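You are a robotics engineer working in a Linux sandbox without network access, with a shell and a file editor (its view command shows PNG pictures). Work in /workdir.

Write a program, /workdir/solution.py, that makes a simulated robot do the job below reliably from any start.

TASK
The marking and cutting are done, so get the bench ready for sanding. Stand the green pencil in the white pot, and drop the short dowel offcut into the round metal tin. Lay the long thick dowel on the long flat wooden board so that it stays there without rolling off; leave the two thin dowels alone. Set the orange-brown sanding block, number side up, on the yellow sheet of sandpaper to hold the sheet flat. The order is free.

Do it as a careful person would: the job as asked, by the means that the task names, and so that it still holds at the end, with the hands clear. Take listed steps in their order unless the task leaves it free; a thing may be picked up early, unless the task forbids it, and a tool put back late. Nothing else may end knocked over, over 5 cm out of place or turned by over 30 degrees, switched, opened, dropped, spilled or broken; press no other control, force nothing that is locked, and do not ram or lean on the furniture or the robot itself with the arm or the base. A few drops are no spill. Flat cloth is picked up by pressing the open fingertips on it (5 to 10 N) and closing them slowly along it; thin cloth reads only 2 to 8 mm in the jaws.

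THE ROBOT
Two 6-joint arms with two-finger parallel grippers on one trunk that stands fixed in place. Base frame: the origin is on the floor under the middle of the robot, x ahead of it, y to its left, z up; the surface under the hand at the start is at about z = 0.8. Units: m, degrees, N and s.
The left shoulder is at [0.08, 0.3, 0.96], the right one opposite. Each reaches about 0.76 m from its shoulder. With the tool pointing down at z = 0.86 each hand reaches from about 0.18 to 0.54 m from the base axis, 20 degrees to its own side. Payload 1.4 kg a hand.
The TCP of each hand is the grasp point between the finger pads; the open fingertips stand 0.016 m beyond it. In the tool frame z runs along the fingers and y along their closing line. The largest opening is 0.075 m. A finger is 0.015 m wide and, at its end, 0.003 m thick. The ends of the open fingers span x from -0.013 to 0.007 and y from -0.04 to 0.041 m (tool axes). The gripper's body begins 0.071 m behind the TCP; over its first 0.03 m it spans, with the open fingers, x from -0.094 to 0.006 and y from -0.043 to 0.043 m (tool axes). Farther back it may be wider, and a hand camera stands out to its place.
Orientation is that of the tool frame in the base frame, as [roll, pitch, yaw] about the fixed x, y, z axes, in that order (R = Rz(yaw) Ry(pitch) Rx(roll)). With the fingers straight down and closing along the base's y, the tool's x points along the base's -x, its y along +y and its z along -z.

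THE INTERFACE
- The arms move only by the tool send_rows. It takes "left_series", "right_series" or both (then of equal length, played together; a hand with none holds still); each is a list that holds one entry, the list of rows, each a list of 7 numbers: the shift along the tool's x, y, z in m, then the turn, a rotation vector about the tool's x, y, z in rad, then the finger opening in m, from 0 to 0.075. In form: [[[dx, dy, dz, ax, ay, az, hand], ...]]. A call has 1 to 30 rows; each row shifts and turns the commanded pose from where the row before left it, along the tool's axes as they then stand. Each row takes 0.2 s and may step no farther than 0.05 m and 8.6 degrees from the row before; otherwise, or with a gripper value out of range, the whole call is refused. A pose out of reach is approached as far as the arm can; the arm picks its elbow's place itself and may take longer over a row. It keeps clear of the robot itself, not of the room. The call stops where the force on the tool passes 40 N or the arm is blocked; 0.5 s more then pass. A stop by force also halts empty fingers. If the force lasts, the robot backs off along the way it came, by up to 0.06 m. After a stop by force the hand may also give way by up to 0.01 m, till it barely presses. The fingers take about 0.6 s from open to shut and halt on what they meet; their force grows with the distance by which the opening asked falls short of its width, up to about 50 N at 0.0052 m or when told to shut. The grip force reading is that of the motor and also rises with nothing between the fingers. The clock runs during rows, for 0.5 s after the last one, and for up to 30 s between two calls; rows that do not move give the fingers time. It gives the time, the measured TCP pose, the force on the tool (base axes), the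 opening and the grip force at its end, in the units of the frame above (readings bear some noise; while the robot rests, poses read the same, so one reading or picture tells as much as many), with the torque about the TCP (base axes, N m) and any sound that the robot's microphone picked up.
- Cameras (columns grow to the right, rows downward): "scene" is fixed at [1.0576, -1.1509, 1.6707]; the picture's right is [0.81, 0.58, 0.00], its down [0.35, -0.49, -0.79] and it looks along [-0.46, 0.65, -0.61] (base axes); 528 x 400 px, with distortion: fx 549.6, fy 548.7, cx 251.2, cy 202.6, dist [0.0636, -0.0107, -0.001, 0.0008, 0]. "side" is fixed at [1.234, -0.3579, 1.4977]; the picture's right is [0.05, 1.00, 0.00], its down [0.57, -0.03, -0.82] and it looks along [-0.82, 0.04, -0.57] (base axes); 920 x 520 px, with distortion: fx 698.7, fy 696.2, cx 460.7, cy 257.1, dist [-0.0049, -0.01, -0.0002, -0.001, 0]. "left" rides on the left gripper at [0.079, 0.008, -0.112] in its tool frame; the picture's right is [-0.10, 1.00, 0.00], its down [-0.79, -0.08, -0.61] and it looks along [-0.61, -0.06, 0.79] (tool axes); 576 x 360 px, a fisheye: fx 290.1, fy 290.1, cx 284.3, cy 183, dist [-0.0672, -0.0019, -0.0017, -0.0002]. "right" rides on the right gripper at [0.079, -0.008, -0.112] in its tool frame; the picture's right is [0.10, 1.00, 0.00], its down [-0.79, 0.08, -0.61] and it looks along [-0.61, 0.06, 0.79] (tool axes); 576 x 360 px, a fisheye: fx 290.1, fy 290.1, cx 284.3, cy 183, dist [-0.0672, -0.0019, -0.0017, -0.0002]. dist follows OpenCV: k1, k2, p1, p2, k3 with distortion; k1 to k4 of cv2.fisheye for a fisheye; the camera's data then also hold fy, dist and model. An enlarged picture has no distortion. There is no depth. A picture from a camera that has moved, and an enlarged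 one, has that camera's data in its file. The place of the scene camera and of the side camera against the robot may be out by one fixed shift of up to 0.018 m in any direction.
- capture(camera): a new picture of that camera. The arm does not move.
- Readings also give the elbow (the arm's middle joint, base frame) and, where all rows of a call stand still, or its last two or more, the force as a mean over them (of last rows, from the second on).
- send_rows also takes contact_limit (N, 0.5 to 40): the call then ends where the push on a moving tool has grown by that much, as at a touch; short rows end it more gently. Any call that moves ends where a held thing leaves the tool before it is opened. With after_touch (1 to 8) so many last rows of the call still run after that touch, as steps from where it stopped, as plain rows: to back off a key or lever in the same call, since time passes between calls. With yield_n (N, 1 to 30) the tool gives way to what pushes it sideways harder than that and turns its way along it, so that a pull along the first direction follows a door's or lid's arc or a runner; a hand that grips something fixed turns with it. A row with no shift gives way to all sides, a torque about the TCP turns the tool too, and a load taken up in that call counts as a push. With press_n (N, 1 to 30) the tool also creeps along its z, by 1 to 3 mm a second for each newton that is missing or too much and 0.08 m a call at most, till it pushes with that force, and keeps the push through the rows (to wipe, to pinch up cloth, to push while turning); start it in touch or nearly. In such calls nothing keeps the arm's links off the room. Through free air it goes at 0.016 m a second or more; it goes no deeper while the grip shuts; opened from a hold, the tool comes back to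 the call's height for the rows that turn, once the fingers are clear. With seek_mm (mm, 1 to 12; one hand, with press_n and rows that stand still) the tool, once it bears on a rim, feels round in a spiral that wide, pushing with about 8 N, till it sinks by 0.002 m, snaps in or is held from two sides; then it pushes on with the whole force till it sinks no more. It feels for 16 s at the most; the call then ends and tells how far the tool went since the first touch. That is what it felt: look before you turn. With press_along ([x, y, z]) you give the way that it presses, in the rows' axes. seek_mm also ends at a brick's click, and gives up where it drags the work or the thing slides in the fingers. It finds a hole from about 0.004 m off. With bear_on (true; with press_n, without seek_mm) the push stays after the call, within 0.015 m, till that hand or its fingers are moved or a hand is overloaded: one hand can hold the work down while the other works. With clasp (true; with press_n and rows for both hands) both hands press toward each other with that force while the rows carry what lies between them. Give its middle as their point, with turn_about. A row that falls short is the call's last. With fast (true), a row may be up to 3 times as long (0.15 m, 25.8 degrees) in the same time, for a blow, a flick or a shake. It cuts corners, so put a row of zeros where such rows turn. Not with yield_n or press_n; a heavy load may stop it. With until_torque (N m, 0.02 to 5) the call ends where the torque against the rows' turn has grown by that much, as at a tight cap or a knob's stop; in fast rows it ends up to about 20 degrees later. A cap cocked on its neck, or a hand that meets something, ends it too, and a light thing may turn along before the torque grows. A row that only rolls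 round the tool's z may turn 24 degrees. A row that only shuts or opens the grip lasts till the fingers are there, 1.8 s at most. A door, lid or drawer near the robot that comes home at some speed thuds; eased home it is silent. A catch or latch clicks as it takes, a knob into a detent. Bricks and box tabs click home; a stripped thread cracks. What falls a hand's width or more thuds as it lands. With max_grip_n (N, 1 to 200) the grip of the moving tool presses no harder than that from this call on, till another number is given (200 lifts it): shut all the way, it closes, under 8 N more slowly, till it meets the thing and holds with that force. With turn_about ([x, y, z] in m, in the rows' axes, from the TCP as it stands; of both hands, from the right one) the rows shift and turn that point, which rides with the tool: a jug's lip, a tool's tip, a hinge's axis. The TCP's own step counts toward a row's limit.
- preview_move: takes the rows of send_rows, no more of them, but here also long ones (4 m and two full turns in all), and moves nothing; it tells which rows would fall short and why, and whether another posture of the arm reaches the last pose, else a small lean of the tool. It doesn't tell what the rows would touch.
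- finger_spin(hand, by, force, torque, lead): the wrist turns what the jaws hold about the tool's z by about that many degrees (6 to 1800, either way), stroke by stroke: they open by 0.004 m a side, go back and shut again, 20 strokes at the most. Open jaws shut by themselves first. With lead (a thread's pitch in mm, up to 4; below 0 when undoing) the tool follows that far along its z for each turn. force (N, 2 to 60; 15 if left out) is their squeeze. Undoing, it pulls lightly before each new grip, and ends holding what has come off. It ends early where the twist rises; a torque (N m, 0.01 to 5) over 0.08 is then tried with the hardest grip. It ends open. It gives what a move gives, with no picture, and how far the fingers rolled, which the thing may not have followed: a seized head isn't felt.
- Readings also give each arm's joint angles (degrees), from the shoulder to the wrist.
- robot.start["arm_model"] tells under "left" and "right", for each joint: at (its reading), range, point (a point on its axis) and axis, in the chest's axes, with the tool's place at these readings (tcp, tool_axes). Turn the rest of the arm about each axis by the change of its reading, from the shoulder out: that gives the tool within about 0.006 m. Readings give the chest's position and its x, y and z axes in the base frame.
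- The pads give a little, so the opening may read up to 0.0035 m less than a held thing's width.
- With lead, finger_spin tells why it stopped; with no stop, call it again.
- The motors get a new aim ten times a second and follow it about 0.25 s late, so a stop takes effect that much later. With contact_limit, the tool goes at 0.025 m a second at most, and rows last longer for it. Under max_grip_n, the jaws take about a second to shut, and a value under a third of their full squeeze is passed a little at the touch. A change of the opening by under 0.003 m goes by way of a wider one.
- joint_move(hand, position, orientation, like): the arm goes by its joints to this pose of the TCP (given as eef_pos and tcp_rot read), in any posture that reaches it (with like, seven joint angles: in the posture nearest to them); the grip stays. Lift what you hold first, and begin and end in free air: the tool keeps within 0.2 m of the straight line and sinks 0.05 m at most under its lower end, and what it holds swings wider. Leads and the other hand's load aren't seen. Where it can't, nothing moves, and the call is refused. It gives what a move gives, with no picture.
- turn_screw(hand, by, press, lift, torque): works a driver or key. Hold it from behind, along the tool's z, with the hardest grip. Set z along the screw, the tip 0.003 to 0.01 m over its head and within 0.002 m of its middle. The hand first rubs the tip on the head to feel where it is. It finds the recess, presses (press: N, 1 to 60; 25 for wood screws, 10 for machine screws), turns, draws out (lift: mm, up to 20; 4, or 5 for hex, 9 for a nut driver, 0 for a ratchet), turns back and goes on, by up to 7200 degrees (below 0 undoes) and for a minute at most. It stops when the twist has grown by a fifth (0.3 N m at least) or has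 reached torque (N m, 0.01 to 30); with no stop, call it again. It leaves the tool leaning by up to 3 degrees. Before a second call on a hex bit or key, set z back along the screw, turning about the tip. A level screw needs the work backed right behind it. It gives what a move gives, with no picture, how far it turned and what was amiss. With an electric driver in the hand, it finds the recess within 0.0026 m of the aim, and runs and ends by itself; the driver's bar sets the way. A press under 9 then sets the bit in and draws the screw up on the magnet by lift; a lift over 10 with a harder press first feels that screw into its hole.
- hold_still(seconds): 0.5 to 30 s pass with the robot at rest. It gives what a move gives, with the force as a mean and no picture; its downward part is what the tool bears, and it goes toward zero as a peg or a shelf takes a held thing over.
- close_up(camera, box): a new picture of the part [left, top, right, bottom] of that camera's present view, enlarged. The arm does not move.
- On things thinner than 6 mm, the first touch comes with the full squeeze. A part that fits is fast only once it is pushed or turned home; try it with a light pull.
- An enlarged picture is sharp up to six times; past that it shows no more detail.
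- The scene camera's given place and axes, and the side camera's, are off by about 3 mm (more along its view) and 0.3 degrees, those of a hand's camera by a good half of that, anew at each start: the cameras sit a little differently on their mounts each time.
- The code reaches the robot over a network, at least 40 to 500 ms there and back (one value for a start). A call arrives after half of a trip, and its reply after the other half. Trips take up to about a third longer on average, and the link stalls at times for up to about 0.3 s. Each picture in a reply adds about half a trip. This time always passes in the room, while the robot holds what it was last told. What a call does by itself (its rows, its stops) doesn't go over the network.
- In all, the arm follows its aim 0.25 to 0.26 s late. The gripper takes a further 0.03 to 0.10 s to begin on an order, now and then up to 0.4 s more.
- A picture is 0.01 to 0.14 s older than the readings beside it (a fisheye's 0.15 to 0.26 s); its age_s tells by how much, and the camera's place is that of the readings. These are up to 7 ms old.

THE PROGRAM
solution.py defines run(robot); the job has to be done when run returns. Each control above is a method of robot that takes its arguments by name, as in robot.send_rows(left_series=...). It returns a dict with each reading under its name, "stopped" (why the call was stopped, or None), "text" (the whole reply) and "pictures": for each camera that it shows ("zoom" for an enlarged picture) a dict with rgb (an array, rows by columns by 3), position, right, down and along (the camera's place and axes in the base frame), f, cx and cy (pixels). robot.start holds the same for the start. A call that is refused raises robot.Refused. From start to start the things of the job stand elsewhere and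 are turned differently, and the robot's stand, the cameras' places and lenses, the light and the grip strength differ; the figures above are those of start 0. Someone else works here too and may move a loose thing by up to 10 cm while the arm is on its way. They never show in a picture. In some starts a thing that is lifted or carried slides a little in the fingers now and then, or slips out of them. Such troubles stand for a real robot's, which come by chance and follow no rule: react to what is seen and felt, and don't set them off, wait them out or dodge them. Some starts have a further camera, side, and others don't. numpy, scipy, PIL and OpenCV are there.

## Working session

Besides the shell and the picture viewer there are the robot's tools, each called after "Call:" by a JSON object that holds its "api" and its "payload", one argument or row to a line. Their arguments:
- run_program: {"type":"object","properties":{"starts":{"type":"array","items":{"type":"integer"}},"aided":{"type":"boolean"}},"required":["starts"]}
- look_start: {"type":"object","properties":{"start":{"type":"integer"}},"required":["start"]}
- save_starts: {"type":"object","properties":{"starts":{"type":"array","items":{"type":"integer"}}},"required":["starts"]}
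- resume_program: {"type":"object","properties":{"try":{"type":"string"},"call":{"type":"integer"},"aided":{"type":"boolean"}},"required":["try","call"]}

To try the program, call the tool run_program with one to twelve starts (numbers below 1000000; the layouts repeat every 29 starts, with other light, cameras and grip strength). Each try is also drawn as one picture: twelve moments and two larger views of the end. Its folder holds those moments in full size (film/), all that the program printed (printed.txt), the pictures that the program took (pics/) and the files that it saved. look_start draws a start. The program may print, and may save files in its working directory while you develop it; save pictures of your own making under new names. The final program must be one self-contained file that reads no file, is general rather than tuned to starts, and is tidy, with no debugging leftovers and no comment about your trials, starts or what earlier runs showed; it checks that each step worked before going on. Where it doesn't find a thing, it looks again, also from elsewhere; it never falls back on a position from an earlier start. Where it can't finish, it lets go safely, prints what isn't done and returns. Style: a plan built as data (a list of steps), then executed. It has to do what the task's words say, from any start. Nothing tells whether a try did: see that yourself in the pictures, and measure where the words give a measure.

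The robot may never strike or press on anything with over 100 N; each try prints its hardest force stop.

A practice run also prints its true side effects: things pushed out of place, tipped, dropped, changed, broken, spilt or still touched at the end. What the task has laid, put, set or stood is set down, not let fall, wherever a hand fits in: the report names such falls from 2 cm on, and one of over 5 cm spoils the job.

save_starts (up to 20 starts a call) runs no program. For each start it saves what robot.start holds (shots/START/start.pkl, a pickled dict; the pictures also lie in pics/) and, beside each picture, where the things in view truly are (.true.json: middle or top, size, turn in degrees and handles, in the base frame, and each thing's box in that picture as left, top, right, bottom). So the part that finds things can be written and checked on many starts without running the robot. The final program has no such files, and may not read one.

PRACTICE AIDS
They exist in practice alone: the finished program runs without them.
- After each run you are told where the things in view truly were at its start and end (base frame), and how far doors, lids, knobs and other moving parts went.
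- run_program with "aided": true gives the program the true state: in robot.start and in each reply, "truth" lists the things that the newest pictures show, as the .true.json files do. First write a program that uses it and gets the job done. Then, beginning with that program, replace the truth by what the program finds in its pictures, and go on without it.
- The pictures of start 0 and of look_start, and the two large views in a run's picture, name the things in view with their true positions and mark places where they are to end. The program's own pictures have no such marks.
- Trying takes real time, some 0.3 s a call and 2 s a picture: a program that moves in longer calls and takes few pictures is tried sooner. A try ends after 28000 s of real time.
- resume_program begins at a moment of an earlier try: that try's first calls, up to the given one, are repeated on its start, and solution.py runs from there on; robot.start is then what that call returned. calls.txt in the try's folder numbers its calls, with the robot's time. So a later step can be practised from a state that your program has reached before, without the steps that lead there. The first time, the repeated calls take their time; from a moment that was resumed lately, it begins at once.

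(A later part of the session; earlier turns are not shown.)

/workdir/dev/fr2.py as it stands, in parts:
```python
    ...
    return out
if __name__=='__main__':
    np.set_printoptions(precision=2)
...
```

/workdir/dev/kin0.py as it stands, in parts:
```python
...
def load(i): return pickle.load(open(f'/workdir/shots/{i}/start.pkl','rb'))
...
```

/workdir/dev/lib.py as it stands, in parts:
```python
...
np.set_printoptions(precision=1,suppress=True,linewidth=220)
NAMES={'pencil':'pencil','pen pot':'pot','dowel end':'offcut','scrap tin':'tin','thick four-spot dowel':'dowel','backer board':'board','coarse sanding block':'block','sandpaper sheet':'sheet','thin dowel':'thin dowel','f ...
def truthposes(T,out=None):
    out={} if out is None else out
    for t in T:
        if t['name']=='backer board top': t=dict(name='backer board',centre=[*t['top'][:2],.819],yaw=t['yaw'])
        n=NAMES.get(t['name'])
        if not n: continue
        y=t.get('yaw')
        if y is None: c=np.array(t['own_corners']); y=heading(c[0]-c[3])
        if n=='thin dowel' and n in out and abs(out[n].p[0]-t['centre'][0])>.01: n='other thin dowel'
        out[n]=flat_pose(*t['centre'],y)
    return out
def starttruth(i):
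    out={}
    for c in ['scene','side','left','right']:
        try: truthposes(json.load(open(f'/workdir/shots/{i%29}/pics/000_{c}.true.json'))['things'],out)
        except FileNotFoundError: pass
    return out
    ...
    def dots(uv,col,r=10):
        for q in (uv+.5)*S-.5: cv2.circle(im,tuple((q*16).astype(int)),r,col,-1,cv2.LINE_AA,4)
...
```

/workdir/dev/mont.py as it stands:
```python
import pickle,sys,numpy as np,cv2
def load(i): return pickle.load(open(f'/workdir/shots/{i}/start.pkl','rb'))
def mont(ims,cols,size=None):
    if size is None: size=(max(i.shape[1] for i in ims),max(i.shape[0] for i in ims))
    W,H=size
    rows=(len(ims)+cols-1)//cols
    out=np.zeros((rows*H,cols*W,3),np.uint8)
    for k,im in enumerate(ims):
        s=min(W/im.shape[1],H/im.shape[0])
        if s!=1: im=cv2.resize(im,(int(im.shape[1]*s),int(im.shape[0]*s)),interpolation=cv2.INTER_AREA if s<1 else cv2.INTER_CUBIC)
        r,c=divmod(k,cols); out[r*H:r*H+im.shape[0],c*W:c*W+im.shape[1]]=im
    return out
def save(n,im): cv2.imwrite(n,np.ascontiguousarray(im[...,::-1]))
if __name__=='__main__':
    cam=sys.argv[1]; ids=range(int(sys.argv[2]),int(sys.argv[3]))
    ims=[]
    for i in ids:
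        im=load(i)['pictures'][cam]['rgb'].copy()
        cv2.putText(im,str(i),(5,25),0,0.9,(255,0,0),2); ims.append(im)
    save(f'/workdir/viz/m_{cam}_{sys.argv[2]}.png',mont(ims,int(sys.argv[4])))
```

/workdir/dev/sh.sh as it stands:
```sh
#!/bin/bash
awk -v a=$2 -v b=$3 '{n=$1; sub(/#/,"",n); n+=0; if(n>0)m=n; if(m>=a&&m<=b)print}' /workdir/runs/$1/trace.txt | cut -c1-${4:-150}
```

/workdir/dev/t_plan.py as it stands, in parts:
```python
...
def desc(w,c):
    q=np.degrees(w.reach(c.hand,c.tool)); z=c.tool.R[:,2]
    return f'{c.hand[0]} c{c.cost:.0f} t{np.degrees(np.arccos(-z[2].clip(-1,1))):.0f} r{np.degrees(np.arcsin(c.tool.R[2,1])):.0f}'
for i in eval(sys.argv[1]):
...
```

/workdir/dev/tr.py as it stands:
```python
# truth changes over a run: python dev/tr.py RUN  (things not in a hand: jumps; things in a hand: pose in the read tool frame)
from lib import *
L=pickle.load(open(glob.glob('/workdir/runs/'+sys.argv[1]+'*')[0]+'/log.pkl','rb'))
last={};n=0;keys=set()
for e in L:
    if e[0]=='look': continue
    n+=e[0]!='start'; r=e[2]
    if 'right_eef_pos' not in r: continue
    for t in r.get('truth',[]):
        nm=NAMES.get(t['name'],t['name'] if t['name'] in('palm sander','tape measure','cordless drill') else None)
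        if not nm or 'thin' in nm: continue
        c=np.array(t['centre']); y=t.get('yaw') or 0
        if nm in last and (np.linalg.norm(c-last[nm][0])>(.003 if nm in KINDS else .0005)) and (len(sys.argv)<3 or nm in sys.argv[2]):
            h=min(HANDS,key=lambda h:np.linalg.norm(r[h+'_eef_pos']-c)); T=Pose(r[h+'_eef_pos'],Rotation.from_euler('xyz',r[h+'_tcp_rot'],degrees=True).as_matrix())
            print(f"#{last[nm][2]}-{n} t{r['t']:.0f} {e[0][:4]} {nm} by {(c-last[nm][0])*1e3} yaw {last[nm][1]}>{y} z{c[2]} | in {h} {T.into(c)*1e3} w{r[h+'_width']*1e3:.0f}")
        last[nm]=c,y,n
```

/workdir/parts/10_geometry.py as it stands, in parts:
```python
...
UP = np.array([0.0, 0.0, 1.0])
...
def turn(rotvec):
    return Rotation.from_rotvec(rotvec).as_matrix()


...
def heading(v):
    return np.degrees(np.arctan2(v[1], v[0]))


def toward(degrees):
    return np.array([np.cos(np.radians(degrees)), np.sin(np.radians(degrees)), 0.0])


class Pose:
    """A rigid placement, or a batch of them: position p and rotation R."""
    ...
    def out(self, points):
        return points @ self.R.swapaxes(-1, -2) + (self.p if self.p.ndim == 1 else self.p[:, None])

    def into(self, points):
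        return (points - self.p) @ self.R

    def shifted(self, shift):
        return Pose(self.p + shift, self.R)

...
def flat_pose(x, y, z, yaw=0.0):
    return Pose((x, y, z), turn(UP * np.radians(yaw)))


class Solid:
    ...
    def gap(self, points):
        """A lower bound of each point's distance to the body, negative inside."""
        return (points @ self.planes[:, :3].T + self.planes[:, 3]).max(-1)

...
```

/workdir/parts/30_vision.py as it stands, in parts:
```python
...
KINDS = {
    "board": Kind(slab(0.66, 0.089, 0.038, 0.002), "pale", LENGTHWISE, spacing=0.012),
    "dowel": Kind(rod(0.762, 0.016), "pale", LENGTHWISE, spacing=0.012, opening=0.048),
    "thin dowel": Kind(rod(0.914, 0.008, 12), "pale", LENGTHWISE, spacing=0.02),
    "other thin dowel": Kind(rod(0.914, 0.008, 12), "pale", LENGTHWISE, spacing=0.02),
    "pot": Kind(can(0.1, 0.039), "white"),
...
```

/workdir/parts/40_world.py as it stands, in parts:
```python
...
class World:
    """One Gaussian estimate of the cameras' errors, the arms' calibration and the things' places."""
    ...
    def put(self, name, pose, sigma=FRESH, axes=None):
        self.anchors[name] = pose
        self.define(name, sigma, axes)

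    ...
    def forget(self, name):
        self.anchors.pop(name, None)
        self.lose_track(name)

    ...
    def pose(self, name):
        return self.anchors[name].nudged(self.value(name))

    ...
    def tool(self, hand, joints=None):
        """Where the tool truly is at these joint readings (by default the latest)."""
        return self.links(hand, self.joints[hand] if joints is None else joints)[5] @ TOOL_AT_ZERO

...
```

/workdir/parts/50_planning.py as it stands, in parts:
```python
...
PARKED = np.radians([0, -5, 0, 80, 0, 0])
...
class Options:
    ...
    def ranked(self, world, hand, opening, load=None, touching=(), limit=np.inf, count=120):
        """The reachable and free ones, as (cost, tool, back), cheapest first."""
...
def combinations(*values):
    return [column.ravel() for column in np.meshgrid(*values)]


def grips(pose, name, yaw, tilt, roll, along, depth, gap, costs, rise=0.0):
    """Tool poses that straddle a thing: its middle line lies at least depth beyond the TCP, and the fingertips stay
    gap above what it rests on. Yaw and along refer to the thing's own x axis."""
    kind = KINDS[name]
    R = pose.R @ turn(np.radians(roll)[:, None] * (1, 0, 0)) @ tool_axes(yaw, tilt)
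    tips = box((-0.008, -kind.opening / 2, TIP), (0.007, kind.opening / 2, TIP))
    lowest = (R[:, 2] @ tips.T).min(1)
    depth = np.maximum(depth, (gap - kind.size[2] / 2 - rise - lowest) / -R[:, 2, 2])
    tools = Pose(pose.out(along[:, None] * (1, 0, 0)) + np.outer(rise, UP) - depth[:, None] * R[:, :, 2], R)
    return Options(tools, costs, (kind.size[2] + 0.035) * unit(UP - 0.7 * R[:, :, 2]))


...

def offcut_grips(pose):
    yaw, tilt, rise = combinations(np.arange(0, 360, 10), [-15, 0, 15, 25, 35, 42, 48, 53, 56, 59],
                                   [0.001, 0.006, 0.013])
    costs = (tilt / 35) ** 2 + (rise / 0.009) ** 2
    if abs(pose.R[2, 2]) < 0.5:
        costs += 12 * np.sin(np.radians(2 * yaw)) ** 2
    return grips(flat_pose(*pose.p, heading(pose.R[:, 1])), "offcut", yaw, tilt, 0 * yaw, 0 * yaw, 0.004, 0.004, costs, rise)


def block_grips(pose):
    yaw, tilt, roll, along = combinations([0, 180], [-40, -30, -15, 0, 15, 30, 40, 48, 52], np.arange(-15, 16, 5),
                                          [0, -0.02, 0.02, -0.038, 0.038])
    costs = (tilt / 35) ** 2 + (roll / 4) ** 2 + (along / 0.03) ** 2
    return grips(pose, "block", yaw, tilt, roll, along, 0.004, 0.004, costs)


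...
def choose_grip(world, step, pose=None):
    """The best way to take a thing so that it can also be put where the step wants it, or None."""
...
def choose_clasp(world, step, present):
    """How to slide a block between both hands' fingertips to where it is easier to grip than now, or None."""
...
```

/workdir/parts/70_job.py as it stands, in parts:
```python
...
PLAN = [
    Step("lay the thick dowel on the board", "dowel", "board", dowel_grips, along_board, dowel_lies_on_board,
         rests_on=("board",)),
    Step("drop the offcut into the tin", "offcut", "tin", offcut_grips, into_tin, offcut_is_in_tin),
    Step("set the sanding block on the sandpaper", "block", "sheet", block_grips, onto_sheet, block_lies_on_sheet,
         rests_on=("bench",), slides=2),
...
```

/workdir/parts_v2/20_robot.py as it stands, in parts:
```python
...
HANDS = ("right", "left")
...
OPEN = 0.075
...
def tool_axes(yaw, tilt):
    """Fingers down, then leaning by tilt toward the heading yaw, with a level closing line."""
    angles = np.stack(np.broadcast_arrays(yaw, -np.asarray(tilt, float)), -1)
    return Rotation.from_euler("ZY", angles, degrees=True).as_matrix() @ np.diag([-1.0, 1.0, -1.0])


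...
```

```bash
cd /workdir/dev; export OPENBLAS_NUM_THREADS=1; python tr.py 016_start209 block | head -5 | cut -c1-150; ./sh.sh 016_start209 86 102 170; echo; python tr.py 016_start203 block,sheet | head -16| cut -c1-150; ./sh.sh 016_start203 94 113 170
```

```text
#90-93 t171 send block by [-27.  49.   0.] yaw 89.0>89.0 z0.816 | in left [54.   4.6 66.7] w0
#93-94 t174 send block by [ 5. -3.  0.] yaw 89.0>88.0 z0.816 | in left [38.8  3.3 23.9] w0
#94-95 t180 send block by [-16.  -3.  15.] yaw 88.0>88.0 z0.831 | in left [-28.8  14.8  32.1] w0
#95-96 t183 send block by [-23.   3.   3.] yaw 88.0>85.0 z0.834 | in left [-24.4 -21.5  18.4] w0
#97-98 t187 send block by [-5.  1. -2.] yaw 85.0>83.0 z0.832 | in left [-10.2 -13.8  69.5] w0
#86 t148 scene 1.2s 989-799999- moved [] pencil[ 0.  -9.1 -0.1]
86 slide ['block']
#87 jaws 0 -> 0.0 grip 41.9 moved [-1.4 -0.1 -0.4]
#88 travel right to [669.2 -93.5 877.9] err [ 0.6 -0.2  3.6]
#89 jaws 0 -> 0.0 grip 39.8 moved [-0.  -0.4 -0. ]
#90 travel left to [666.9 100.9 887.4] err [-0.8  1.8  3.1]
#91 t166 right 0.8s --9---99-7- moved [] pencil[ 0.  -8.9 -0. ]
#92 t166 left 0.7s --7---7--8- moved [] pencil[-0.  -8.9 -0. ]
#93 settle x1 to [676.1 -71.1 823.8] err [-0.6  0.5 -0.2] first [-0.6  0.5 -0.2] lead [-0.6  0.8 -5.6] F [-5.9 -1.8 -0.1]
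#94 settle x1 to [678.6  86.6 832. ] err [ 4.6 -1.2 15.8] first [ 4.6 -1.2 15.8] lead [ -4.5  -1.7 -24.1] F [-7.4  4.2  2.7]
#99 travel right to [ 317.3 -299.1 1058.3] err [1.3 3.2 0.1]
#100 travel left to [ 314.9  305.9 1062.3] err [0.8 0.4 1.9]
#100 find ['block']
#101 t197 scene 0.9s 989-791999- moved [] pencil[ 0.  -8.8 -0. ] block[-34.1 -45.9 -16. ]
#102 JUMP side block 61 
#102 t197 side 0.9s 999-899999- moved ['block'] pencil[ 0.1 -9.1 -0. ] block[-13.2   4.2 -16. ]

#92-93 t189 send block by [-1.  3.  0.] yaw 18.0>18.0 z0.816 | in right [1.  6.5 0.5] w63
#93-94 t191 send block by [-9. -7. 25.] yaw 18.0>18.0 z0.841 | in right [0.1 3.4 2.3] w63
#94-96 t195 send block by [  20. -202.   -3.] yaw 18.0>10.0 z0.838 | in right [-0.2  4.5 -0.3] w63
#96-100 t199 send block by [6. 1. 3.] yaw 10.0>10.0 z0.841 | in right [-0.7  4.4 -0.2] w63
#100-101 t200 send block by [ 2.  1. -5.] yaw 10.0>10.0 z0.836 | in right [-1.   5.2 -0.3] w63
#101-102 t202 send block by [  0.  -1. -19.] yaw 10.0>10.0 z0.817 | in right [-1.4  4.5  0.2] w63
#103-105 t207 send block by [26.  9. 18.] yaw 10.0>15.0 z0.835 | in right [-33.9   8.3   4.1] w70
#103-105 t207 send sheet by [-3. -2.  0.] yaw 0>0 z0.8 | in right [11.9  1.9 11.2] w70
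#106-107 t211 send block by [ -9.  15. -18.] yaw 15.0>21.0 z0.816 | in right [11.5 24.5 87. ] w75
#106-107 t211 send sheet by [ 2. -9.  0.] yaw 0>0 z0.8 | in right [39.9 -9.  83.3] w75
#123-124 t243 send block by [-11.  -5.  23.] yaw 21.0>21.0 z0.839 | in right [0.7 1.7 4.8] w63
#123-124 t243 send sheet by [-3. -2.  0.] yaw 0>0 z0.8 | in right [ 38.4 -27.2  28. ] w63
#124-126 t246 send block by [-11. -29.  -1.] yaw 21.0>18.0 z0.838 | in right [0.6 3.9 4.7] w63
#130-131 t251 send block by [ 2.  0. -3.] yaw 18.0>18.0 z0.836 | in right [-0.9  4.3  3.8] w63
#131-132 t253 send block by [  1.   0. -19.] yaw 18.0>18.0 z0.817 | in right [-0.7  3.9  4.2] w63
#95 t191 right 0.3s --00--99-2- moved [] pencil[  1.7 -14.8  -0. ] | block in hand [-0.7 -0.   5.5] ax 40 w 63.0
#96 travel right to [565.5 -99.8 848. ] err [-4.9 -0.6 -7.1]
#97 t195 right 0.5s --20-99977- moved [] pencil[  0.6 -14.6  -0. ] | block in hand [-1.1 -0.3  5.1] ax 40 w 63.0
#98 t195 scene 0.7s 9998997989- moved [] pencil[  0.8 -14.5  -0. ] | block in hand [-1.1 -0.4  5. ] ax 40 w 63.0
#99 t195 side 0.7s 989999899-- moved [] pencil[  1.  -14.5  -0. ] | block in hand [-1.  -0.5  5. ] ax 40 w 63.0
#100 settle x1 to [565.7 -99.3 840.3] err [0.7 0.2 2.8] first [0.7 0.2 2.8] lead [ 4.  -1.   3.2] F [ 1.3  0.8 -0.8]
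#101 settle x1 to [565.7 -99.3 833.4] err [2.6 0.4 4.4] first [2.6 0.4 4.4] lead [ 0.2 -1.8 -6.4] F [0.1 0.3 1.2]
#103 lower x4 err [ 1.5  0.5 -0.4]
#104 t204 right 0.5s --90-377-8- moved [] pencil[  1.2 -14.3  -0. ] | block in hand [-2.2 -0.4  4.4] ax 40 w 63.0
#105 jaws 70 -> 70.0 grip 0.1 moved [-0.   0.2  0. ]
#106 jaws 80 -> 75.0 grip 0.2 moved [ 0.  -0.1 -0. ]
#108 JUMP right block 41 
#108 JUMP right sheet 23 
#108 t211 right 0.9s --90-869-9- moved ['block', 'sheet'] pencil[  1.3 -14.7  -0. ] sheet[-7.   0.9  0.2]
#109 travel right to [ 314.3 -290.7 1062.3] err [-1.8 -0.6 -1.6]
#110 find ['block', 'sheet']
#111 t219 scene 1.2s 9998999989- moved ['sheet'] pencil[  1.5 -14.1  -0. ]
#112 find ['block', 'sheet']
#113 t222 scene 1.1s 9998999989- moved [] pencil[  1.6 -14.   -0. ]
113 check block_lies_on_sheet False in 4 calls
#113 find ['block', 'sheet']
```

```bash
cd /workdir/dev; export OPENBLAS_NUM_THREADS=1; for r in 205 214; do n=$(grep -B1 "do not get down" ../runs/016_start$r/trace.txt | head -1 | cut -d' ' -f1 | tr -d '#'); ./sh.sh 016_start$r $((n-14)) $((n+3)) 170;  python tr.py 016_start$r block | head -4| cut -c1-150; echo; done; grep -B14 -m1 "missed the pencil" ../runs/016_start209/trace.txt | cut -c1-170
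```

```text
#96 t203 scene 1.2s 999899999-- moved []
#97 travel right to [ 304.1 -291.8 1057.5] err [-0.9  0.4  0.3]
#98 travel left to [626.5 155.2 883. ] err [-0.7 -0.8 -1.2]
#99 t218 left 1.0s 9979-1895-- moved []
#102 settle x3 to [629.7 147.7 860.9] err [ 0.9 -1.  -2.2] first [-2.3  0.3 -2. ] lead [-1.7  1.4 -1.6] F [ 3.9 -0.3  0.4]
#103 t224 left 0.9s 9869-3993-- moved []
#108 settle x5 to [631.4 143.4 848.3] err [-0.8 -0.   0.2] first [-3.2  1.7 -1.6] lead [ 2.5 -0.5 11. ] F [-2.2  0.  -1. ]
#109 settle x1 to [633.4 138.1 832.5] err [ 5.6 -1.7 13.9] first [ 5.6 -1.7 13.9] lead [ -5.9   0.6 -17.2] F [-15.4   0.8   2.3]
#110 settle x1 to [635.  133.9 819.9] err [ 8.5 -5.6 24.9] first [ 8.5 -5.6 24.9] lead [-14.1   6.7 -42.8] F [-3.6  0.3  6.6]
While trying to set the sanding block on the sandpaper: the fingers do not get down round the block
#112 travel left to [ 306.5  308.9 1061.5] err [ 1.5 -1.6  1.3]
#112 find ['block', 'sheet']
#113 t244 scene 1.2s 9998999990- moved []
#124-125 t270 send block by [-6. 10. 24.] yaw -68.0>-68.0 z0.84 | in left [ 8.8 -2.8  9.6] w63
#125-127 t278 send block by [ -74. -192.   -6.] yaw -68.0>10.0 z0.834 | in left [ 4.4  8.5 11.7] w63
#127-128 t279 send block by [ 1. -1. -6.] yaw 10.0>10.0 z0.828 | in left [ 3.7  7.7 11.7] w63
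#128-132 t284 send block by [ 6. -4.  5.] yaw 10.0>10.0 z0.833 | in left [ 5.6  7.7 11.4] w63

#105 settle x8 to [560.6  88.1 833.6] err [-1.4 -1.  -5.7] first [-2.4 -3.2 -2.3] lead [ 1.  -0.3  0.1] F [8.6 5.  1.6]
#113 settle x8 to [562.9  91.1 820.7] err [0.6 0.7 5.5] first [1.6 1.3 4.7] lead [-0.5  0.6 -6.2] F [-7.2 -4.4  0.9]
While trying to set the sanding block on the sandpaper: the fingers do not get down round the block
#115 travel right to [ 300.5 -300.4 1057.8] err [0.8 0.9 0.7]
#115 find ['block', 'sheet']
#116 t206 scene 1.1s 989-899999- moved [] pencil[-9.4 -0.2 -0. ]
#88-89 t169 send block by [10. 75.  0.] yaw 52.0>53.0 z0.816 | in right [-45.8  38.9 122. ] w75
#126-127 t226 send block by [-8. -6. 25.] yaw 53.0>53.0 z0.841 | in right [ 6.3 -2.   9.9] w63
#127-129 t231 send block by [ -18. -261.   -8.] yaw 53.0>10.0 z0.833 | in right [ 7.5 -0.2 11.4] w63
#129-133 t235 send block by [6. 2. 4.] yaw 10.0>10.0 z0.837 | in right [ 7.5 -0.1 11.2] w63

#120 t245 scene 0.8s 889-897999- moved ['block'] pencil[ 0.5 -8.7 -0. ] block[ -7.7  39.4 -16. ]
While trying to set the sanding block on the sandpaper: the block cannot be gripped where it is
#122 travel right to [ 317.9 -298.8 1058.3] err [0.4 2.2 0.7]
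#122 find ['pencil', 'pot']
#123 t256 scene 0.9s 989-794999- moved [] pencil[ 0.5 -8.5 -0. ] block[ -7.8  39.3 -16. ]
#124 jaws 24 -> 23.9 grip 0.1 moved [-0.6 -0.1 -0.2]
#125 travel right to [ 566.8 -375.6  859.4] err [-2.4  2.1  1.4]
#126 t264 right 0.6s 989--9-79-- moved [] pencil[ 0.  -8.5 -0.1] block[ -8.   39.4 -16. ]
#127 settle x1 to [ 567.4 -375.7  844.4] err [ 0.8 -0.6 -0.4] first [ 0.8 -0.6 -0.4] lead [-0.4 -3.3 -6.8] F [1.  1.  2.2]
#128 t266 right 0.6s 999--9--9-- moved [] pencil[ 0.  -8.3 -0.1] block[ -7.8  39.5 -16. ]
#129 settle x1 to [ 567.8 -375.6  835.8] err [-0.3 -1.   0.2] first [-0.3 -1.   0.2] lead [-0.1 -1.9 -7.1] F [-4.   0.6  1. ]
#130 settle x1 to [ 568.4 -375.6  825. ] err [ 0.4 -0.  -0.9] first [ 0.4 -0.  -0.9] lead [-0.8 -1.  -6.2] F [-1.  -0.5  0.5]
#131 settle x1 to [ 568.9 -375.6  816.5] err [-0.1  0.2  1.5] first [-0.1  0.2  1.5] lead [-0.8 -1.3 -7.8] F [ 0.3 -0.9  1.8]
#132 jaws 0 -> 0.0 grip 41.0 moved [ 1.8 -1.   2.8]
While trying to stand the pencil in the pot: the fingers missed the pencil
```

```bash
cd /workdir/dev; export OPENBLAS_NUM_THREADS=1; cat > t_d.py <<'EOF'
from lib import *
L=[e for e in pickle.load(open(glob.glob('/workdir/runs/'+sys.argv[1]+'*')[0]+'/log.pkl','rb')) if e[0]!='look']
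h=sys.argv[4]
for n in range(int(sys.argv[2]),int(sys.argv[3])+1):
    e=L[n]; r=e[2]
    if h+'_eef_pos' not in r: continue
    t=[{k:v for k,v in t.items() if k not in('name','box','handles')} for t in r.get('truth',[]) if len(sys.argv)>5 and NAMES.get(t['name'])==sys.argv[5]]
    rows=np.array(e[1].get(h+'_series',[[[0]*7]])[0])
    print(n,e[0][:4],f"t{r['t']:.1f}",len(rows),np.array(r[h+'_eef_pos'])*1e3,f"w{r[h+'_width']*1e3:.1f} g{r[h+'_grasp_force']} F",np.array(r[h+'_force']),t)
EOF
python t_d.py 016_start203 101 107 right block | cut -c1-230; python t_d.py 016_start210 92 101 right block | cut -c1-230; python t_d.py 016_start214 96 113 right | cut -c1-130
```

```text
101 send t200.3 3 [ 571.4 -114.2  835. ] w63.0 g49.7 F [0.1 0.3 1.2] [{'centre': [0.571, -0.109, 0.836], 'size': [0.12, 0.064, 0.032], 'yaw': 10.0, 'tilt': 1, 'foot_top_z': [0.819, 0.854]}]
102 send t202.4 7 [ 570.6 -114.6  816.1] w63.0 g49.6 F [-0.5  0.4  1.4] [{'centre': [0.571, -0.11, 0.817], 'size': [0.12, 0.064, 0.032], 'yaw': 10.0, 'tilt': 1, 'foot_top_z': [0.8, 0.835]}]
103 send t203.6 2 [ 570.3 -114.1  816.2] w63.0 g50.2 F [-0.8 -0.2 -0.1] [{'centre': [0.571, -0.11, 0.817], 'size': [0.12, 0.064, 0.032], 'yaw': 10.0, 'tilt': 1, 'foot_top_z': [0.8, 0.834]}]
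105 send t206.8 8 [ 570.3 -113.9  816.2] w70.0 g0.1 F [-0.3 -0.3  0.8] [{'centre': [0.597, -0.101, 0.835], 'size': [0.12, 0.064, 0.032], 'yaw': 15.0, 'tilt': 51, 'foot_top_z': [0.8, 0.87]}]
106 send t208.5 5 [ 570.3 -114.   816.2] w75.0 g0.2 F [ 0.  -0.2  0.7] [{'centre': [0.597, -0.099, 0.834], 'size': [0.12, 0.064, 0.032], 'yaw': 15.0, 'tilt': 47, 'foot_top_z': [0.8, 0.869]}]
107 send t211.2 10 [ 547.1 -118.2  889.9] w75.0 g0.1 F [ 2.   0.2 -1.1] [{'centre': [0.588, -0.084, 0.816], 'size': [0.12, 0.064, 0.032], 'yaw': 21.0, 'tilt': 0, 'foot_top_z': [0.8, 0.832]}]
92 send t184.2 4 [471.3   9.3 837.1] w74.6 g0.1 F [-0.2  0.1  1.4] [{'centre': [0.496, 0.008, 0.816], 'size': [0.12, 0.064, 0.032], 'yaw': 11.0, 'tilt': 0, 'foot_top_z': [0.8, 0.832]}]
93 send t185.8 4 [472.3  10.3 822.5] w74.6 g0.1 F [-9.5 -7.5  0.2] [{'centre': [0.496, 0.008, 0.816], 'size': [0.12, 0.064, 0.032], 'yaw': 11.0, 'tilt': 0, 'foot_top_z': [0.8, 0.832]}]
94 send t187.0 2 [474.4   9.  821.9] w74.6 g0.0 F [4.6 4.2 1.3] [{'centre': [0.496, 0.008, 0.816], 'size': [0.12, 0.064, 0.032], 'yaw': 11.0, 'tilt': 0, 'foot_top_z': [0.8, 0.832]}]
95 send t188.3 2 [473.9   9.5 821.8] w74.6 g0.0 F [5.4 3.9 0. ] [{'centre': [0.496, 0.008, 0.816], 'size': [0.12, 0.064, 0.032], 'yaw': 11.0, 'tilt': 0, 'foot_top_z': [0.8, 0.832]}]
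96 send t189.5 2 [472.7   8.9 822.5] w74.6 g0.1 F [-1.9 -0.5 -1.2] [{'centre': [0.496, 0.008, 0.816], 'size': [0.12, 0.064, 0.032], 'yaw': 11.0, 'tilt': 0, 'foot_top_z': [0.8, 0.832]}]
97 send t190.7 2 [474.5  10.2 825. ] w74.6 g0.0 F [-1.3 -1.4 -1.3] [{'centre': [0.496, 0.008, 0.816], 'size': [0.12, 0.064, 0.032], 'yaw': 11.0, 'tilt': 0, 'foot_top_z': [0.8, 0.832]}]
98 send t192.8 5 [473.8   9.4 827. ] w62.9 g49.7 F [-1.3 -0.6 -1.7] [{'centre': [0.495, 0.009, 0.818], 'size': [0.12, 0.064, 0.032], 'yaw': 11.0, 'tilt': 0, 'foot_top_z': [0.802, 0.834]}]
99 send t195.4 5 [471.    8.5 856.1] w0.0 g38.5 F [-0.1 -0.3  0.2] [{'centre': [0.489, 0.006, 0.816], 'size': [0.12, 0.064, 0.032], 'yaw': 11.0, 'tilt': 0, 'foot_top_z': [0.8, 0.832]}]
100 send t197.1 3 [471.1   8.3 856.1] w15.0 g0.0 F [-0.6  0.2  0.1] [{'centre': [0.489, 0.006, 0.816], 'size': [0.12, 0.064, 0.032], 'yaw': 11.0, 'tilt': 0, 'foot_top_z': [0.8, 0.832]}]
101 send t199.7 9 [466.1   6.5 925.1] w15.0 g0.0 F [-5.2 -4.1 -1.8] [{'centre': [0.489, 0.006, 0.816], 'size': [0.12, 0.064, 0.032], 'yaw': 11.0, 'tilt': 0, 'foot_top_z': [0.8, 0.832]}]
96 send t177.7 4 [569.6  86.6 859. ] w74.9 g0.2 F [-7.5 -5.5  0.5] []
97 send t178.8 2 [568.4  85.6 856.2] w74.9 g0.2 F [1.2 0.8 1.2] []
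98 send t180.2 4 [568.8  86.1 837.5] w74.9 g0.0 F [-7.5 -5.8  0.2] []
99 send t181.5 3 [574.3  90.7 838.8] w74.9 g0.1 F [10.4  6.7  1.6] []
100 send t182.6 2 [566.5  86.5 825.8] w74.9 g0.2 F [ 7.5  4.3 -0.9] []
101 send t184.0 4 [571.7  90.6 843. ] w74.9 g0.0 F [7.8 5.9 0.2] []
102 send t185.0 2 [572.1  90.3 845.3] w74.9 g0.0 F [-4.5 -2.6  0.1] []
103 send t186.2 3 [571.2  89.5 843.9] w74.9 g0.1 F [-2.8 -2.  -0.2] []
104 send t187.3 2 [572.9  91.  844.7] w74.9 g0.0 F [0.9 1.8 1.9] []
105 send t188.5 3 [569.8  88.3 834.1] w74.9 g0.0 F [8.6 5.  1.6] []
106 send t189.8 3 [575.   93.5 831.7] w74.9 g0.0 F [-12.4  -8.4   0.3] []
107 send t191.0 3 [572.1  91.5 823.5] w74.9 g0.1 F [-1.9 -1.3  1. ] []
108 send t192.0 2 [573.1  92.5 824. ] w74.9 g0.2 F [6.  2.6 0.3] []
109 send t193.1 2 [573.1  91.7 824.2] w74.9 g0.1 F [ 1.8  1.6 -0.5] []
110 send t194.1 2 [572.8  91.2 824.4] w74.9 g0.1 F [-2.7 -2.2 -1.3] []
111 send t195.1 2 [575.3  94.1 836.9] w74.9 g0.2 F [8.5 5.2 0.7] []
112 send t196.4 3 [572.7  90.7 824.3] w74.9 g0.2 F [12.7  8.8 -0.5] []
113 send t197.5 2 [574.   93.  832.5] w74.9 g0.1 F [-7.2 -4.4  0.9] []
```

```bash
cd /workdir/dev; export OPENBLAS_NUM_THREADS=1; cat > t_e.py <<'EOF'
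import re,glob,sys,numpy as np
np.set_printoptions(precision=1,suppress=True,linewidth=200)
R=[]
for f in glob.glob('/workdir/runs/'+sys.argv[1]+'*/trace.txt'):
    for m in re.finditer(r'settle x(\d+) to \[(.*?)\] err \[(.*?)\] first \[(.*?)\] lead \[(.*?)\]',open(f).read()):
        R.append([int(m[1]),*[float(x) for k in(2,3,4,5) for x in m[k].split()]])
R=np.array(R); print(len(R),np.bincount(R[:,0].astype(int)))
print('first err pct',np.percentile(R[:,7:10],[2,10,50,90,98],axis=0).T)
print('final err pct',np.percentile(R[:,4:7],[2,10,50,90,98],axis=0).T)
print('lead z pct',np.percentile(R[:,12],[1,2,5,10,50,90,98]), 'norm',np.percentile(np.linalg.norm(R[:,10:],axis=1),[50,90,95,98]))
EOF
python t_e.py 016; grep -h "jaws 0 ->" ../runs/016*/trace.txt | awk '$5>5 && $5<9' | cut -c1-80
```

```text
319 [  0 230  39  18  16   4   2   2   8]
first err pct [[-3.1 -1.4  0.   1.5  4.5]
 [-2.4 -1.   0.   0.9  1.6]
 [-4.6 -2.   0.2  4.2 11.5]]
final err pct [[-1.5 -1.   0.1  1.2  3.6]
 [-1.7 -0.9  0.   0.7  1.4]
 [-3.2 -1.5 -0.1  2.  10.2]]
lead z pct [-41.4 -17.2  -9.7  -8.4  -4.7   5.9  10.4] norm [ 6.1  9.8 11.3 19.4]
#160 jaws 0 -> 6.0 grip 50.1 moved [-2.2 -0.6 -0.1]
#129 jaws 0 -> 6.1 grip 56.7 moved [ 0.3 -0.2 -0.3]
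#157 jaws 0 -> 6.0 grip 52.4 moved [-0.4 -0.6  0.3]
#144 jaws 0 -> 6.0 grip 55.3 moved [-1.3 -0.   0.1]
#122 jaws 0 -> 6.0 grip 60.2 moved [-0.6  0.  -0.8]
#153 jaws 0 -> 5.3 grip 58.9 moved [ 0.1  0.  -0.8]
#145 jaws 0 -> 5.7 grip 53.6 moved [-1.1 -0.3 -1.3]
#151 jaws 0 -> 6.1 grip 50.0 moved [-0.   0.1 -0.1]
#146 jaws 0 -> 6.1 grip 52.2 moved [ 0.2 -0.2 -0. ]
#121 jaws 0 -> 5.8 grip 60.3 moved [-0.1  0.1 -0.1]
#138 jaws 0 -> 6.1 grip 50.0 moved [-0.7  0.7  0. ]
#163 jaws 0 -> 5.8 grip 58.9 moved [ 2.4 -0.7  0.2]
```

```bash
cd /workdir/dev; export OPENBLAS_NUM_THREADS=1; cat > t_mc.py <<'EOF'
from lib import *
def desc(w,c):
    z=c.tool.R[:,2]; return f'{c.hand[0]} c{c.cost:.0f} t{np.degrees(np.arccos(-z[2].clip(-1,1))):.0f}'
def make(i,name,rng):
    T=starttruth(i); s=T['sheet'].p
    T['thin dowel']=flat_pose(s[0]+.177,s[1]-.13,.808,90); T['other thin dowel']=flat_pose(s[0]+.216,s[1]-.16,.808,90)
    T.setdefault('grey block',flat_pose(s[0]+.13,s[1]+.44,.816,82))
    for _ in range(200):
        d=toward(rng.uniform(0,360))*rng.uniform(.05,.1); P=T[name].shifted(d); X=P.out(KINDS[name].dots); ok=True
        for n,Q in T.items():
            if n==name or (n=='dowel' and rng.random()<.0): continue
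            if n=='dowel': continue
            for A,PA,B,PB in((name,P,n,Q),(n,Q,name,P)):
                Y=PB.into(PA.out(dots(KINDS[A].body))); Y[:,2]=0
                if KINDS[B].body.gap(Y).min()<.01 and B!='sheet': ok=False
            if n=='sheet' and (abs(Q.into(X)[:,:2])<(.075,.062)).all(1).any(): ok=False
        if ok: break
    else: return None,None
    T[name]=P; w=World()
    for n,p in T.items(): w.put(n,p)
    w.put('dowel',T['board'].shifted(UP*.035))
    for h in HANDS: w.joints[h]=PARKED; w.widths[h]=OPEN
    return w,d
if __name__=='__main__':
    name,N=sys.argv[1],int(sys.argv[2]); bad=0;n=0; B=[]
    for seed in range(N):
        i=seed%29; w,d=make(i,name,np.random.default_rng(seed))
        if not w: continue
        n+=1; left=[PLAN[2]] if name in('block','sheet') else [PLAN[1],PLAN[3]]; o=[]
        for _ in range(2):
            for st in list(left):
                c=choose_grip(w,st)
                if not c and st.slides: c=choose_clasp(w,st,None)
                if c: left.remove(st); w.forget(st.thing); w.inside[st.thing]=st.target
        if left:
            bad+=1; B.append(seed); st=left[0]; free=any(st.grips(w.pose(st.thing)).ranked(w,h,KINDS[st.thing].opening,None,(st.thing,'bench')) for h in HANDS)
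            print(seed,i,name,d[:2]*1e3,[s.thing for s in left],'TARGET' if free else 'grip',w.pose(st.thing).p[:2]*1e3,round(heading(w.pose(st.thing).R[:,0])),w.pose(st.target).p[:2]*1e3,flush=True)
    print(name,bad,'of',n,B)
EOF
(for n in tin pot pencil; do python t_mc.py $n 116; done > mc1.txt &) ; for n in offcut block sheet; do python t_mc.py $n 116; done > mc2.txt; sleep 20; cat mc1.txt mc2.txt
```

```text
16 16 tin [ 18.4 -54.4] ['offcut'] grip [ 683. -431.] 58 [ 653.4 -361.4]
45 16 tin [-38.6 -71.6] ['offcut'] grip [ 683. -431.] 58 [ 596.4 -378.6]
50 21 tin [ 21.4 -89.2] ['offcut'] grip [ 601. -494.] -54 [ 560.4 -415.2]
74 16 tin [-38.  -68.4] ['offcut'] grip [ 683. -431.] 58 [ 597.  -375.4]
88 1 tin [-31.1 -77.1] ['offcut'] grip [ 670. -424.] 175 [ 588.9 -329.1]
95 8 tin [ 33.9 -70.1] ['offcut'] grip [ 661. -405.] 97 [ 649.9 -327.1]
103 16 tin [-37.5 -78.4] ['offcut'] grip [ 683. -431.] 58 [ 597.5 -385.4]
tin 7 of 116 [16, 45, 50, 74, 88, 95, 103]
12 12 pot [-0.5 97.3] ['offcut'] grip [ 619. -417.] 76 [ 602. -314.]
32 3 pot [42.  66.4] ['offcut'] grip [ 590. -559.] -86 [ 547. -447.]
5 5 offcut [ 30.6 -85.1] ['offcut'] grip [ 705.6 -612.1] 1 [ 650. -366.]
23 23 offcut [-28.3 -77. ] ['offcut'] grip [ 619.7 -581. ] -36 [ 569. -281.]
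28 28 offcut [ 56.3 -75.6] ['offcut'] grip [ 627.3 -669.6] 84 [ 619. -363.]
32 3 offcut [42.  66.4] ['offcut'] grip [ 632.  -492.6] -86 [ 547. -447.]
47 18 offcut [ -4.5 -87.6] ['offcut'] grip [ 680.5 -661.6] 121 [ 640. -316.]
56 27 offcut [ -7.6 -50.3] ['offcut'] grip [ 617.4 -676.3] -61 [ 579. -353.]
114 27 offcut [ -7.9 -56.6] ['offcut'] grip [ 617.1 -682.6] -61 [ 579. -353.]
offcut 7 of 116 [5, 23, 28, 32, 47, 56, 114]
block 0 of 116 []
sheet 0 of 116 []
```

```bash
cd /workdir/dev; export OPENBLAS_NUM_THREADS=1; python - <<'EOF'
p='/workdir/parts/50_planning.py'; s=open(p).read()
s=s.replace("R = pose.R @ turn(np.radians(roll)[:, None] * (1, 0, 0)) @ tool_axes(yaw, tilt)",
"R = pose.R @ Rotation.from_euler(\"ZX\", np.c_[yaw, roll], degrees=True).as_matrix() @ tool_axes(0 * yaw, tilt)")
old=s[s.index("def offcut_grips"):s.index("def block_grips")]
new='''def offcut_grips(pose):
    yaw, tilt, roll, rise = combinations(np.arange(0, 360, 10), [-15, 0, 15, 25, 35, 42, 48, 53, 56, 59],
                                         [0, -10, 10, -20, 20], [0.001, 0.006, 0.013])
    costs = (tilt / 35) ** 2 + (roll / 6) ** 2 + (rise / 0.009) ** 2
    if abs(pose.R[2, 2]) < 0.5:
        costs += 12 * np.sin(np.radians(2 * yaw)) ** 2
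    level = flat_pose(*pose.p, heading(pose.R[:, 1]))
    return grips(level, "offcut", yaw, tilt, roll, 0 * yaw, 0.004, 0.004, costs, rise)


'''
s=s.replace(old,new); open(p,'w').write(s)
EOF
cat > t_mc2.py <<'EOF'
from t_mc import *
for op in (0.052,0.044):
  KINDS['offcut'].opening=op
  for name,seeds in (('tin',[16, 45, 50, 74, 88, 95, 103]),('offcut',[5, 23, 28, 32, 47, 56, 114,12])):
    o=[]
    for seed in seeds:
        w,d=make(seed%29,name if seed!=12 else 'pot',np.random.default_rng(seed)); w.forget('pencil'); c=choose_grip(w,PLAN[1]); o.append(f'{seed}:'+(desc(w,c)+f' r{np.degrees(np.arcsin(c.tool.R[2,1])):.0f}' if c else 'NONE'))
    print(op,name,o)
EOF
python t_mc2.py
```

```text
0.052 tin ['16:NONE', '45:NONE', '50:r c6 t27 r10', '74:NONE', '88:r c11 t36 r-10', '95:r c8 t54 r-10', '103:NONE']
0.052 offcut ['5:r c16 t56 r-20', '23:r c6 t49 r10', '28:r c10 t54 r10', '32:r c16 t32 r20', '47:r c16 t56 r20', '56:NONE', '114:NONE', '12:NONE']
0.044 tin ['16:r c19 t56 r-20', '45:NONE', '50:r c6 t43 r10', '74:r c9 t56 r0', '88:r c8 t42 r0', '95:r c9 t54 r-10', '103:NONE']
0.044 offcut ['5:r c17 t56 r20', '23:r c6 t49 r10', '28:r c8 t54 r10', '32:r c16 t32 r20', '47:r c17 t56 r20', '56:r c18 t56 r-20', '114:NONE', '12:NONE']
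```

```bash
cd /workdir/dev; export OPENBLAS_NUM_THREADS=1; cat > t_f.py <<'EOF'
# what things do when the jaws open
from lib import *
import os
for d in sorted(glob.glob('/workdir/runs/'+sys.argv[1]+'*')):
    if not os.path.exists(d+'/log.pkl'): continue
    L=[e for e in pickle.load(open(d+'/log.pkl','rb')) if e[0]!='look' and 'right_width' in e[2]]; last={};o=''
    for a,b in zip(L,L[1:]):
        for t in a[2].get('truth',[]): last[t['name']]=t
        for h in HANDS:
            if .06<a[2][h+'_width']<.066 and a[2][h+'_grasp_force']>20 and b[2][h+'_width']>.067:
                t0=last.get('coarse sanding block'); t1=[t for t in b[2].get('truth',[]) if t['name']=='coarse sanding block']
                if t0 and t1: o+=f" | {h[0]} t{b[2]['t']:.0f} foot {t0.get('foot_top_z')} tilt {t0.get('tilt')}>{t1[0].get('tilt')} by {(np.array(t1[0]['centre'])-t0['centre'])*1e3}"
    if o: print(os.path.basename(d),o)
EOF
python t_f.py 0 | cut -c1-170
```

```text
Traceback (most recent call last):
  File "/workdir/dev/t_f.py", line 6, in <module>
    L=[e for e in pickle.load(open(d+'/log.pkl','rb')) if e[0]!='look' and 'right_width' in e[2]]; last={};o=''
                                                          ~^^^
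KeyError: 0
```

```bash
cd /workdir/dev; cat vv.py; python vv.py 016_start203 104,108 2
```

```text
import sys,glob,cv2
from mont import mont,save
run=glob.glob('/workdir/runs/'+sys.argv[1]+'*')[0]
ims=[cv2.imread(f'{run}/v{int(n):03d}.jpg')[...,::-1] for n in sys.argv[2].split(',')]
W=int(sys.argv[4]) if len(sys.argv)>4 else 576
save('/workdir/viz/a.png',mont(ims,int(sys.argv[3]) if len(sys.argv)>3 else 3,(W,W*5//8)))
```

View /workdir/viz/a.png

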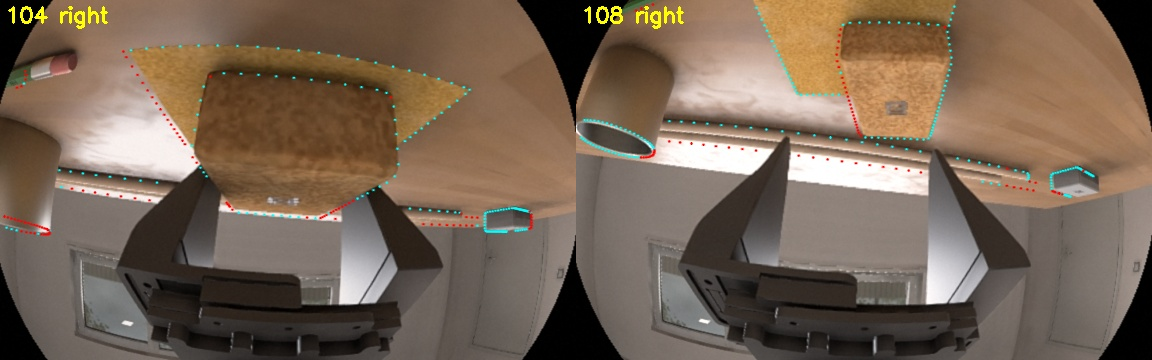

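```bash
cd /workdir/dev; export OPENBLAS_NUM_THREADS=1; (python t_f.py 007; python t_f.py 01) 2>&1| cut -c1-170; grep -n "jaws 70" -B2 ../runs/016_start203/trace.txt | head -3; cat ../runs/016_start203/calls.txt | sed -n 103,108p | cut -c1-200
```

```text
007_start60  | l t220 foot [0.801, 0.833] tilt 0>0 by [ 0.  0. -1.]
007_start63  | l t253 foot [0.802, 0.835] tilt 1>0 by [-1.  0. -2.]
007_start65  | r t229 foot [0.802, 0.834] tilt 0>0 by [60. -8. -2.]
007_start66  | l t213 foot [0.806, 0.839] tilt 0>0 by [ 0. -1. -6.]
007_start68  | r t256 foot [0.804, 0.838] tilt 1>0 by [-17.  -3.  -5.]
007_start69  | r t229 foot [0.808, 0.892] tilt 28>0 by [  9.   3. -34.]
007_start71  | r t159 foot [0.803, 0.836] tilt 0>0 by [ 0.  0. -3.]
007_start72  | l t231 foot [0.8, 0.835] tilt 2>0 by [ 0.  0. -2.]
010_start102  | r t265 foot [0.802, 0.834] tilt 0>0 by [-1.  0. -2.]
010_start103  | r t204 foot [0.801, 0.834] tilt 0>0 by [ 0.  0. -2.]
010_start105  | r t225 foot [0.8, 0.833] tilt 1>0 by [ 0.  0. -1.]
010_start71  | r t180 foot [0.802, 0.836] tilt 1>0 by [ 0.  0. -3.]
012_start121  | l t262 foot [0.8, 0.834] tilt 1>0 by [ 0.  0. -1.] | r t318 foot [0.8, 0.834] tilt 1>0 by [ 0.  0. -1.]
013_start122  | r t599 foot [0.8, 0.837] tilt 3>0 by [ 0.  0. -3.]
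013_start150  | l t208 foot [0.8, 0.834] tilt 1>0 by [ 0.  0. -1.]
014_start151  | r t214 foot [0.8, 0.846] tilt 8>0 by [ 0.  0. -7.]
015_start122  | r t188 foot [0.801, 0.833] tilt 0>0 by [ 0.  0. -1.]
015_start151  | r t218 foot [0.8, 0.834] tilt 1>0 by [ 0.  1. -1.]
016_start203  | r t207 foot [0.8, 0.834] tilt 1>51 by [26.  9. 18.] | r t258 foot [0.8, 0.834] tilt 1>0 by [ 1.  1. -1.]
016_start204  | l t189 foot [0.8, 0.833] tilt 1>0 by [ 0.  0. -1.]
016_start205  | l t294 foot [0.8, 0.834] tilt 1>0 by [ 0.  0. -1.]
016_start206  | r t193 foot [0.801, 0.834] tilt 0>0 by [ 0.  0. -2.]
016_start207  | l t181 foot [0.8, 0.835] tilt 1>0 by [ 0.  0. -1.]
016_start208  | l t281 foot [0.802, 0.835] tilt 0>0 by [ 0.  0. -2.]
016_start210  | r t251 foot [0.8, 0.834] tilt 1>0 by [ 0.  0. -1.]
016_start211  | l t225 foot [0.8, 0.835] tilt 1>0 by [ 0.  0. -2.]
016_start212  | r t172 foot [0.8, 0.834] tilt 1>0 by [-1. -1. -1.]
016_start213  | r t230 foot [0.802, 0.835] tilt 0>0 by [ 0.  0. -2.]
016_start214  | r t245 foot [0.8, 0.841] tilt 4>0 by [ 1. -1. -5.]
90-#103 lower x4 err [ 1.5  0.5 -0.4]
91-#104 t204 right 0.5s --90-377-8- moved [] pencil[  1.2 -14.3  -0. ] | block in hand [-2.2 -0.4  4.4] ax 40 w 63.0
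92:#105 jaws 70 -> 70.0 grip 0.1 moved [-0.   0.2  0. ]
103 203.6 s send_rows
104 203.8 s capture
105 206.8 s send_rows
106 208.5 s send_rows
107 211.2 s send_rows
108 211.5 s capture
```

```bash
cd /workdir/dev; export OPENBLAS_NUM_THREADS=1; cat > t_g.py <<'EOF'
from lib import *
for run in sys.argv[2:]:
    L=[e for e in pickle.load(open(glob.glob('/workdir/runs/'+run+'*')[0]+'/log.pkl','rb')) if e[0]!='look']; print(run); on=None
    for n,e in enumerate(L):
        r=e[2]
        if 'right_width' not in r: continue
        t=[t for t in r.get('truth',[]) if NAMES.get(t['name'])==sys.argv[1]]
        for h in HANDS:
            held=abs(r[h+'_width']-KINDS[sys.argv[1]].width+.001)<.003 and r[h+'_grasp_force']>20
            if (held or on==h) and t:
                T=Pose(r[h+'_eef_pos'],Rotation.from_euler('xyz',r[h+'_tcp_rot'],degrees=True).as_matrix())
                print('  ',n,h[0],f"t{r['t']:.1f}",T.into(np.array(t[0]['centre']))*1e3,'tilt',t[0].get('tilt'),t[0].get('foot_top_z'),f"w{r[h+'_width']*1e3:.1f} g{r[h+'_grasp_force']} tool tilt {np.degrees(np.arccos(-T.R[2,2])):.0f}")
                on=h if held else None
        if on is None and 'done' in dir(): pass
EOF
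python t_g.py block 007_start65 007_start68 016_start210 | cut -c1-130
```

```text
007_start65
   102 r t208.9 [-17.7  -5.2  13. ] tilt 0 [0.8, 0.832] w63.0 g49.1 tool tilt 17
   103 r t210.7 [-17.4  -6.   13.5] tilt 1 [0.828, 0.862] w63.0 g49.6 tool tilt 16
   105 r t215.7 [-17.2  -0.4  10.8] tilt 1 [0.821, 0.855] w63.0 g49.7 tool tilt 16
   109 r t221.1 [-17.5  -0.6  10.7] tilt 0 [0.829, 0.861] w63.0 g49.6 tool tilt 17
   110 r t222.8 [-18.3  -0.   10.2] tilt 0 [0.813, 0.845] w63.0 g50.2 tool tilt 17
   111 r t224.7 [-17.8  -0.3  10.1] tilt 0 [0.802, 0.834] w63.0 g49.5 tool tilt 17
   113 r t229.1 [-71.7 -18.6  28.1] tilt 0 [0.8, 0.832] w68.8 g0.0 tool tilt 17
007_start68
   138 r t237.7 [-15.6  -7.   24.6] tilt 0 [0.8, 0.833] w63.0 g49.6 tool tilt 31
   139 r t239.4 [-15.1  -7.2  25.5] tilt 1 [0.819, 0.854] w63.0 g49.5 tool tilt 30
   141 r t244.1 [-12.   -1.   21.7] tilt 2 [0.822, 0.858] w63.0 g49.6 tool tilt 31
   145 r t248.4 [-12.   -1.2  22.6] tilt 0 [0.832, 0.865] w63.0 g50.2 tool tilt 32
   146 r t250.0 [-12.9  -1.8  21.7] tilt 1 [0.817, 0.851] w63.0 g49.6 tool tilt 32
   147 r t251.1 [-12.5  -3.1  22.5] tilt 1 [0.812, 0.845] w63.0 g49.9 tool tilt 32
   148 r t252.5 [-12.8  -3.   21.8] tilt 1 [0.804, 0.838] w63.0 g50.2 tool tilt 32
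   150 r t256.4 [ 6.5 -3.4 16.4] tilt 0 [0.8, 0.832] w68.7 g0.0 tool tilt 32
016_start210
   98 r t192.8 [-17.4  -4.5  14.4] tilt 0 [0.802, 0.834] w62.9 g49.7 tool tilt 16
   99 r t195.4 [-5.5 -6.5 43.2] tilt 0 [0.8, 0.832] w0.0 g38.5 tool tilt 16
   119 r t231.7 [ 2.3 -4.5  8.6] tilt 0 [0.8, 0.832] w62.9 g50.1 tool tilt 16
   120 r t233.5 [ 2.4 -5.2  9. ] tilt 1 [0.826, 0.86] w62.9 g49.7 tool tilt 16
   122 r t237.9 [ 1.9 -0.2  6. ] tilt 1 [0.824, 0.857] w62.9 g49.9 tool tilt 16
   126 r t241.9 [ 2.  -0.8  6.3] tilt 0 [0.825, 0.857] w62.9 g49.9 tool tilt 16
   127 r t243.3 [ 1.5 -1.7  6.3] tilt 1 [0.819, 0.852] w62.9 g49.5 tool tilt 17
   128 r t245.5 [ 3.  -1.8 10.9] tilt 0 [0.8, 0.832] w62.9 g50.4 tool tilt 18
   129 r t246.9 [ 3.5 -1.9  9.6] tilt 1 [0.8, 0.834] w62.9 g49.9 tool tilt 19
   130 r t248.2 [ 3.9 -2.9 10.6] tilt 1 [0.8, 0.834] w62.9 g50.0 tool tilt 19
   132 r t251.4 [ 4.  -2.1 11.2] tilt 0 [0.8, 0.832] w69.9 g0.0 tool tilt 19
```

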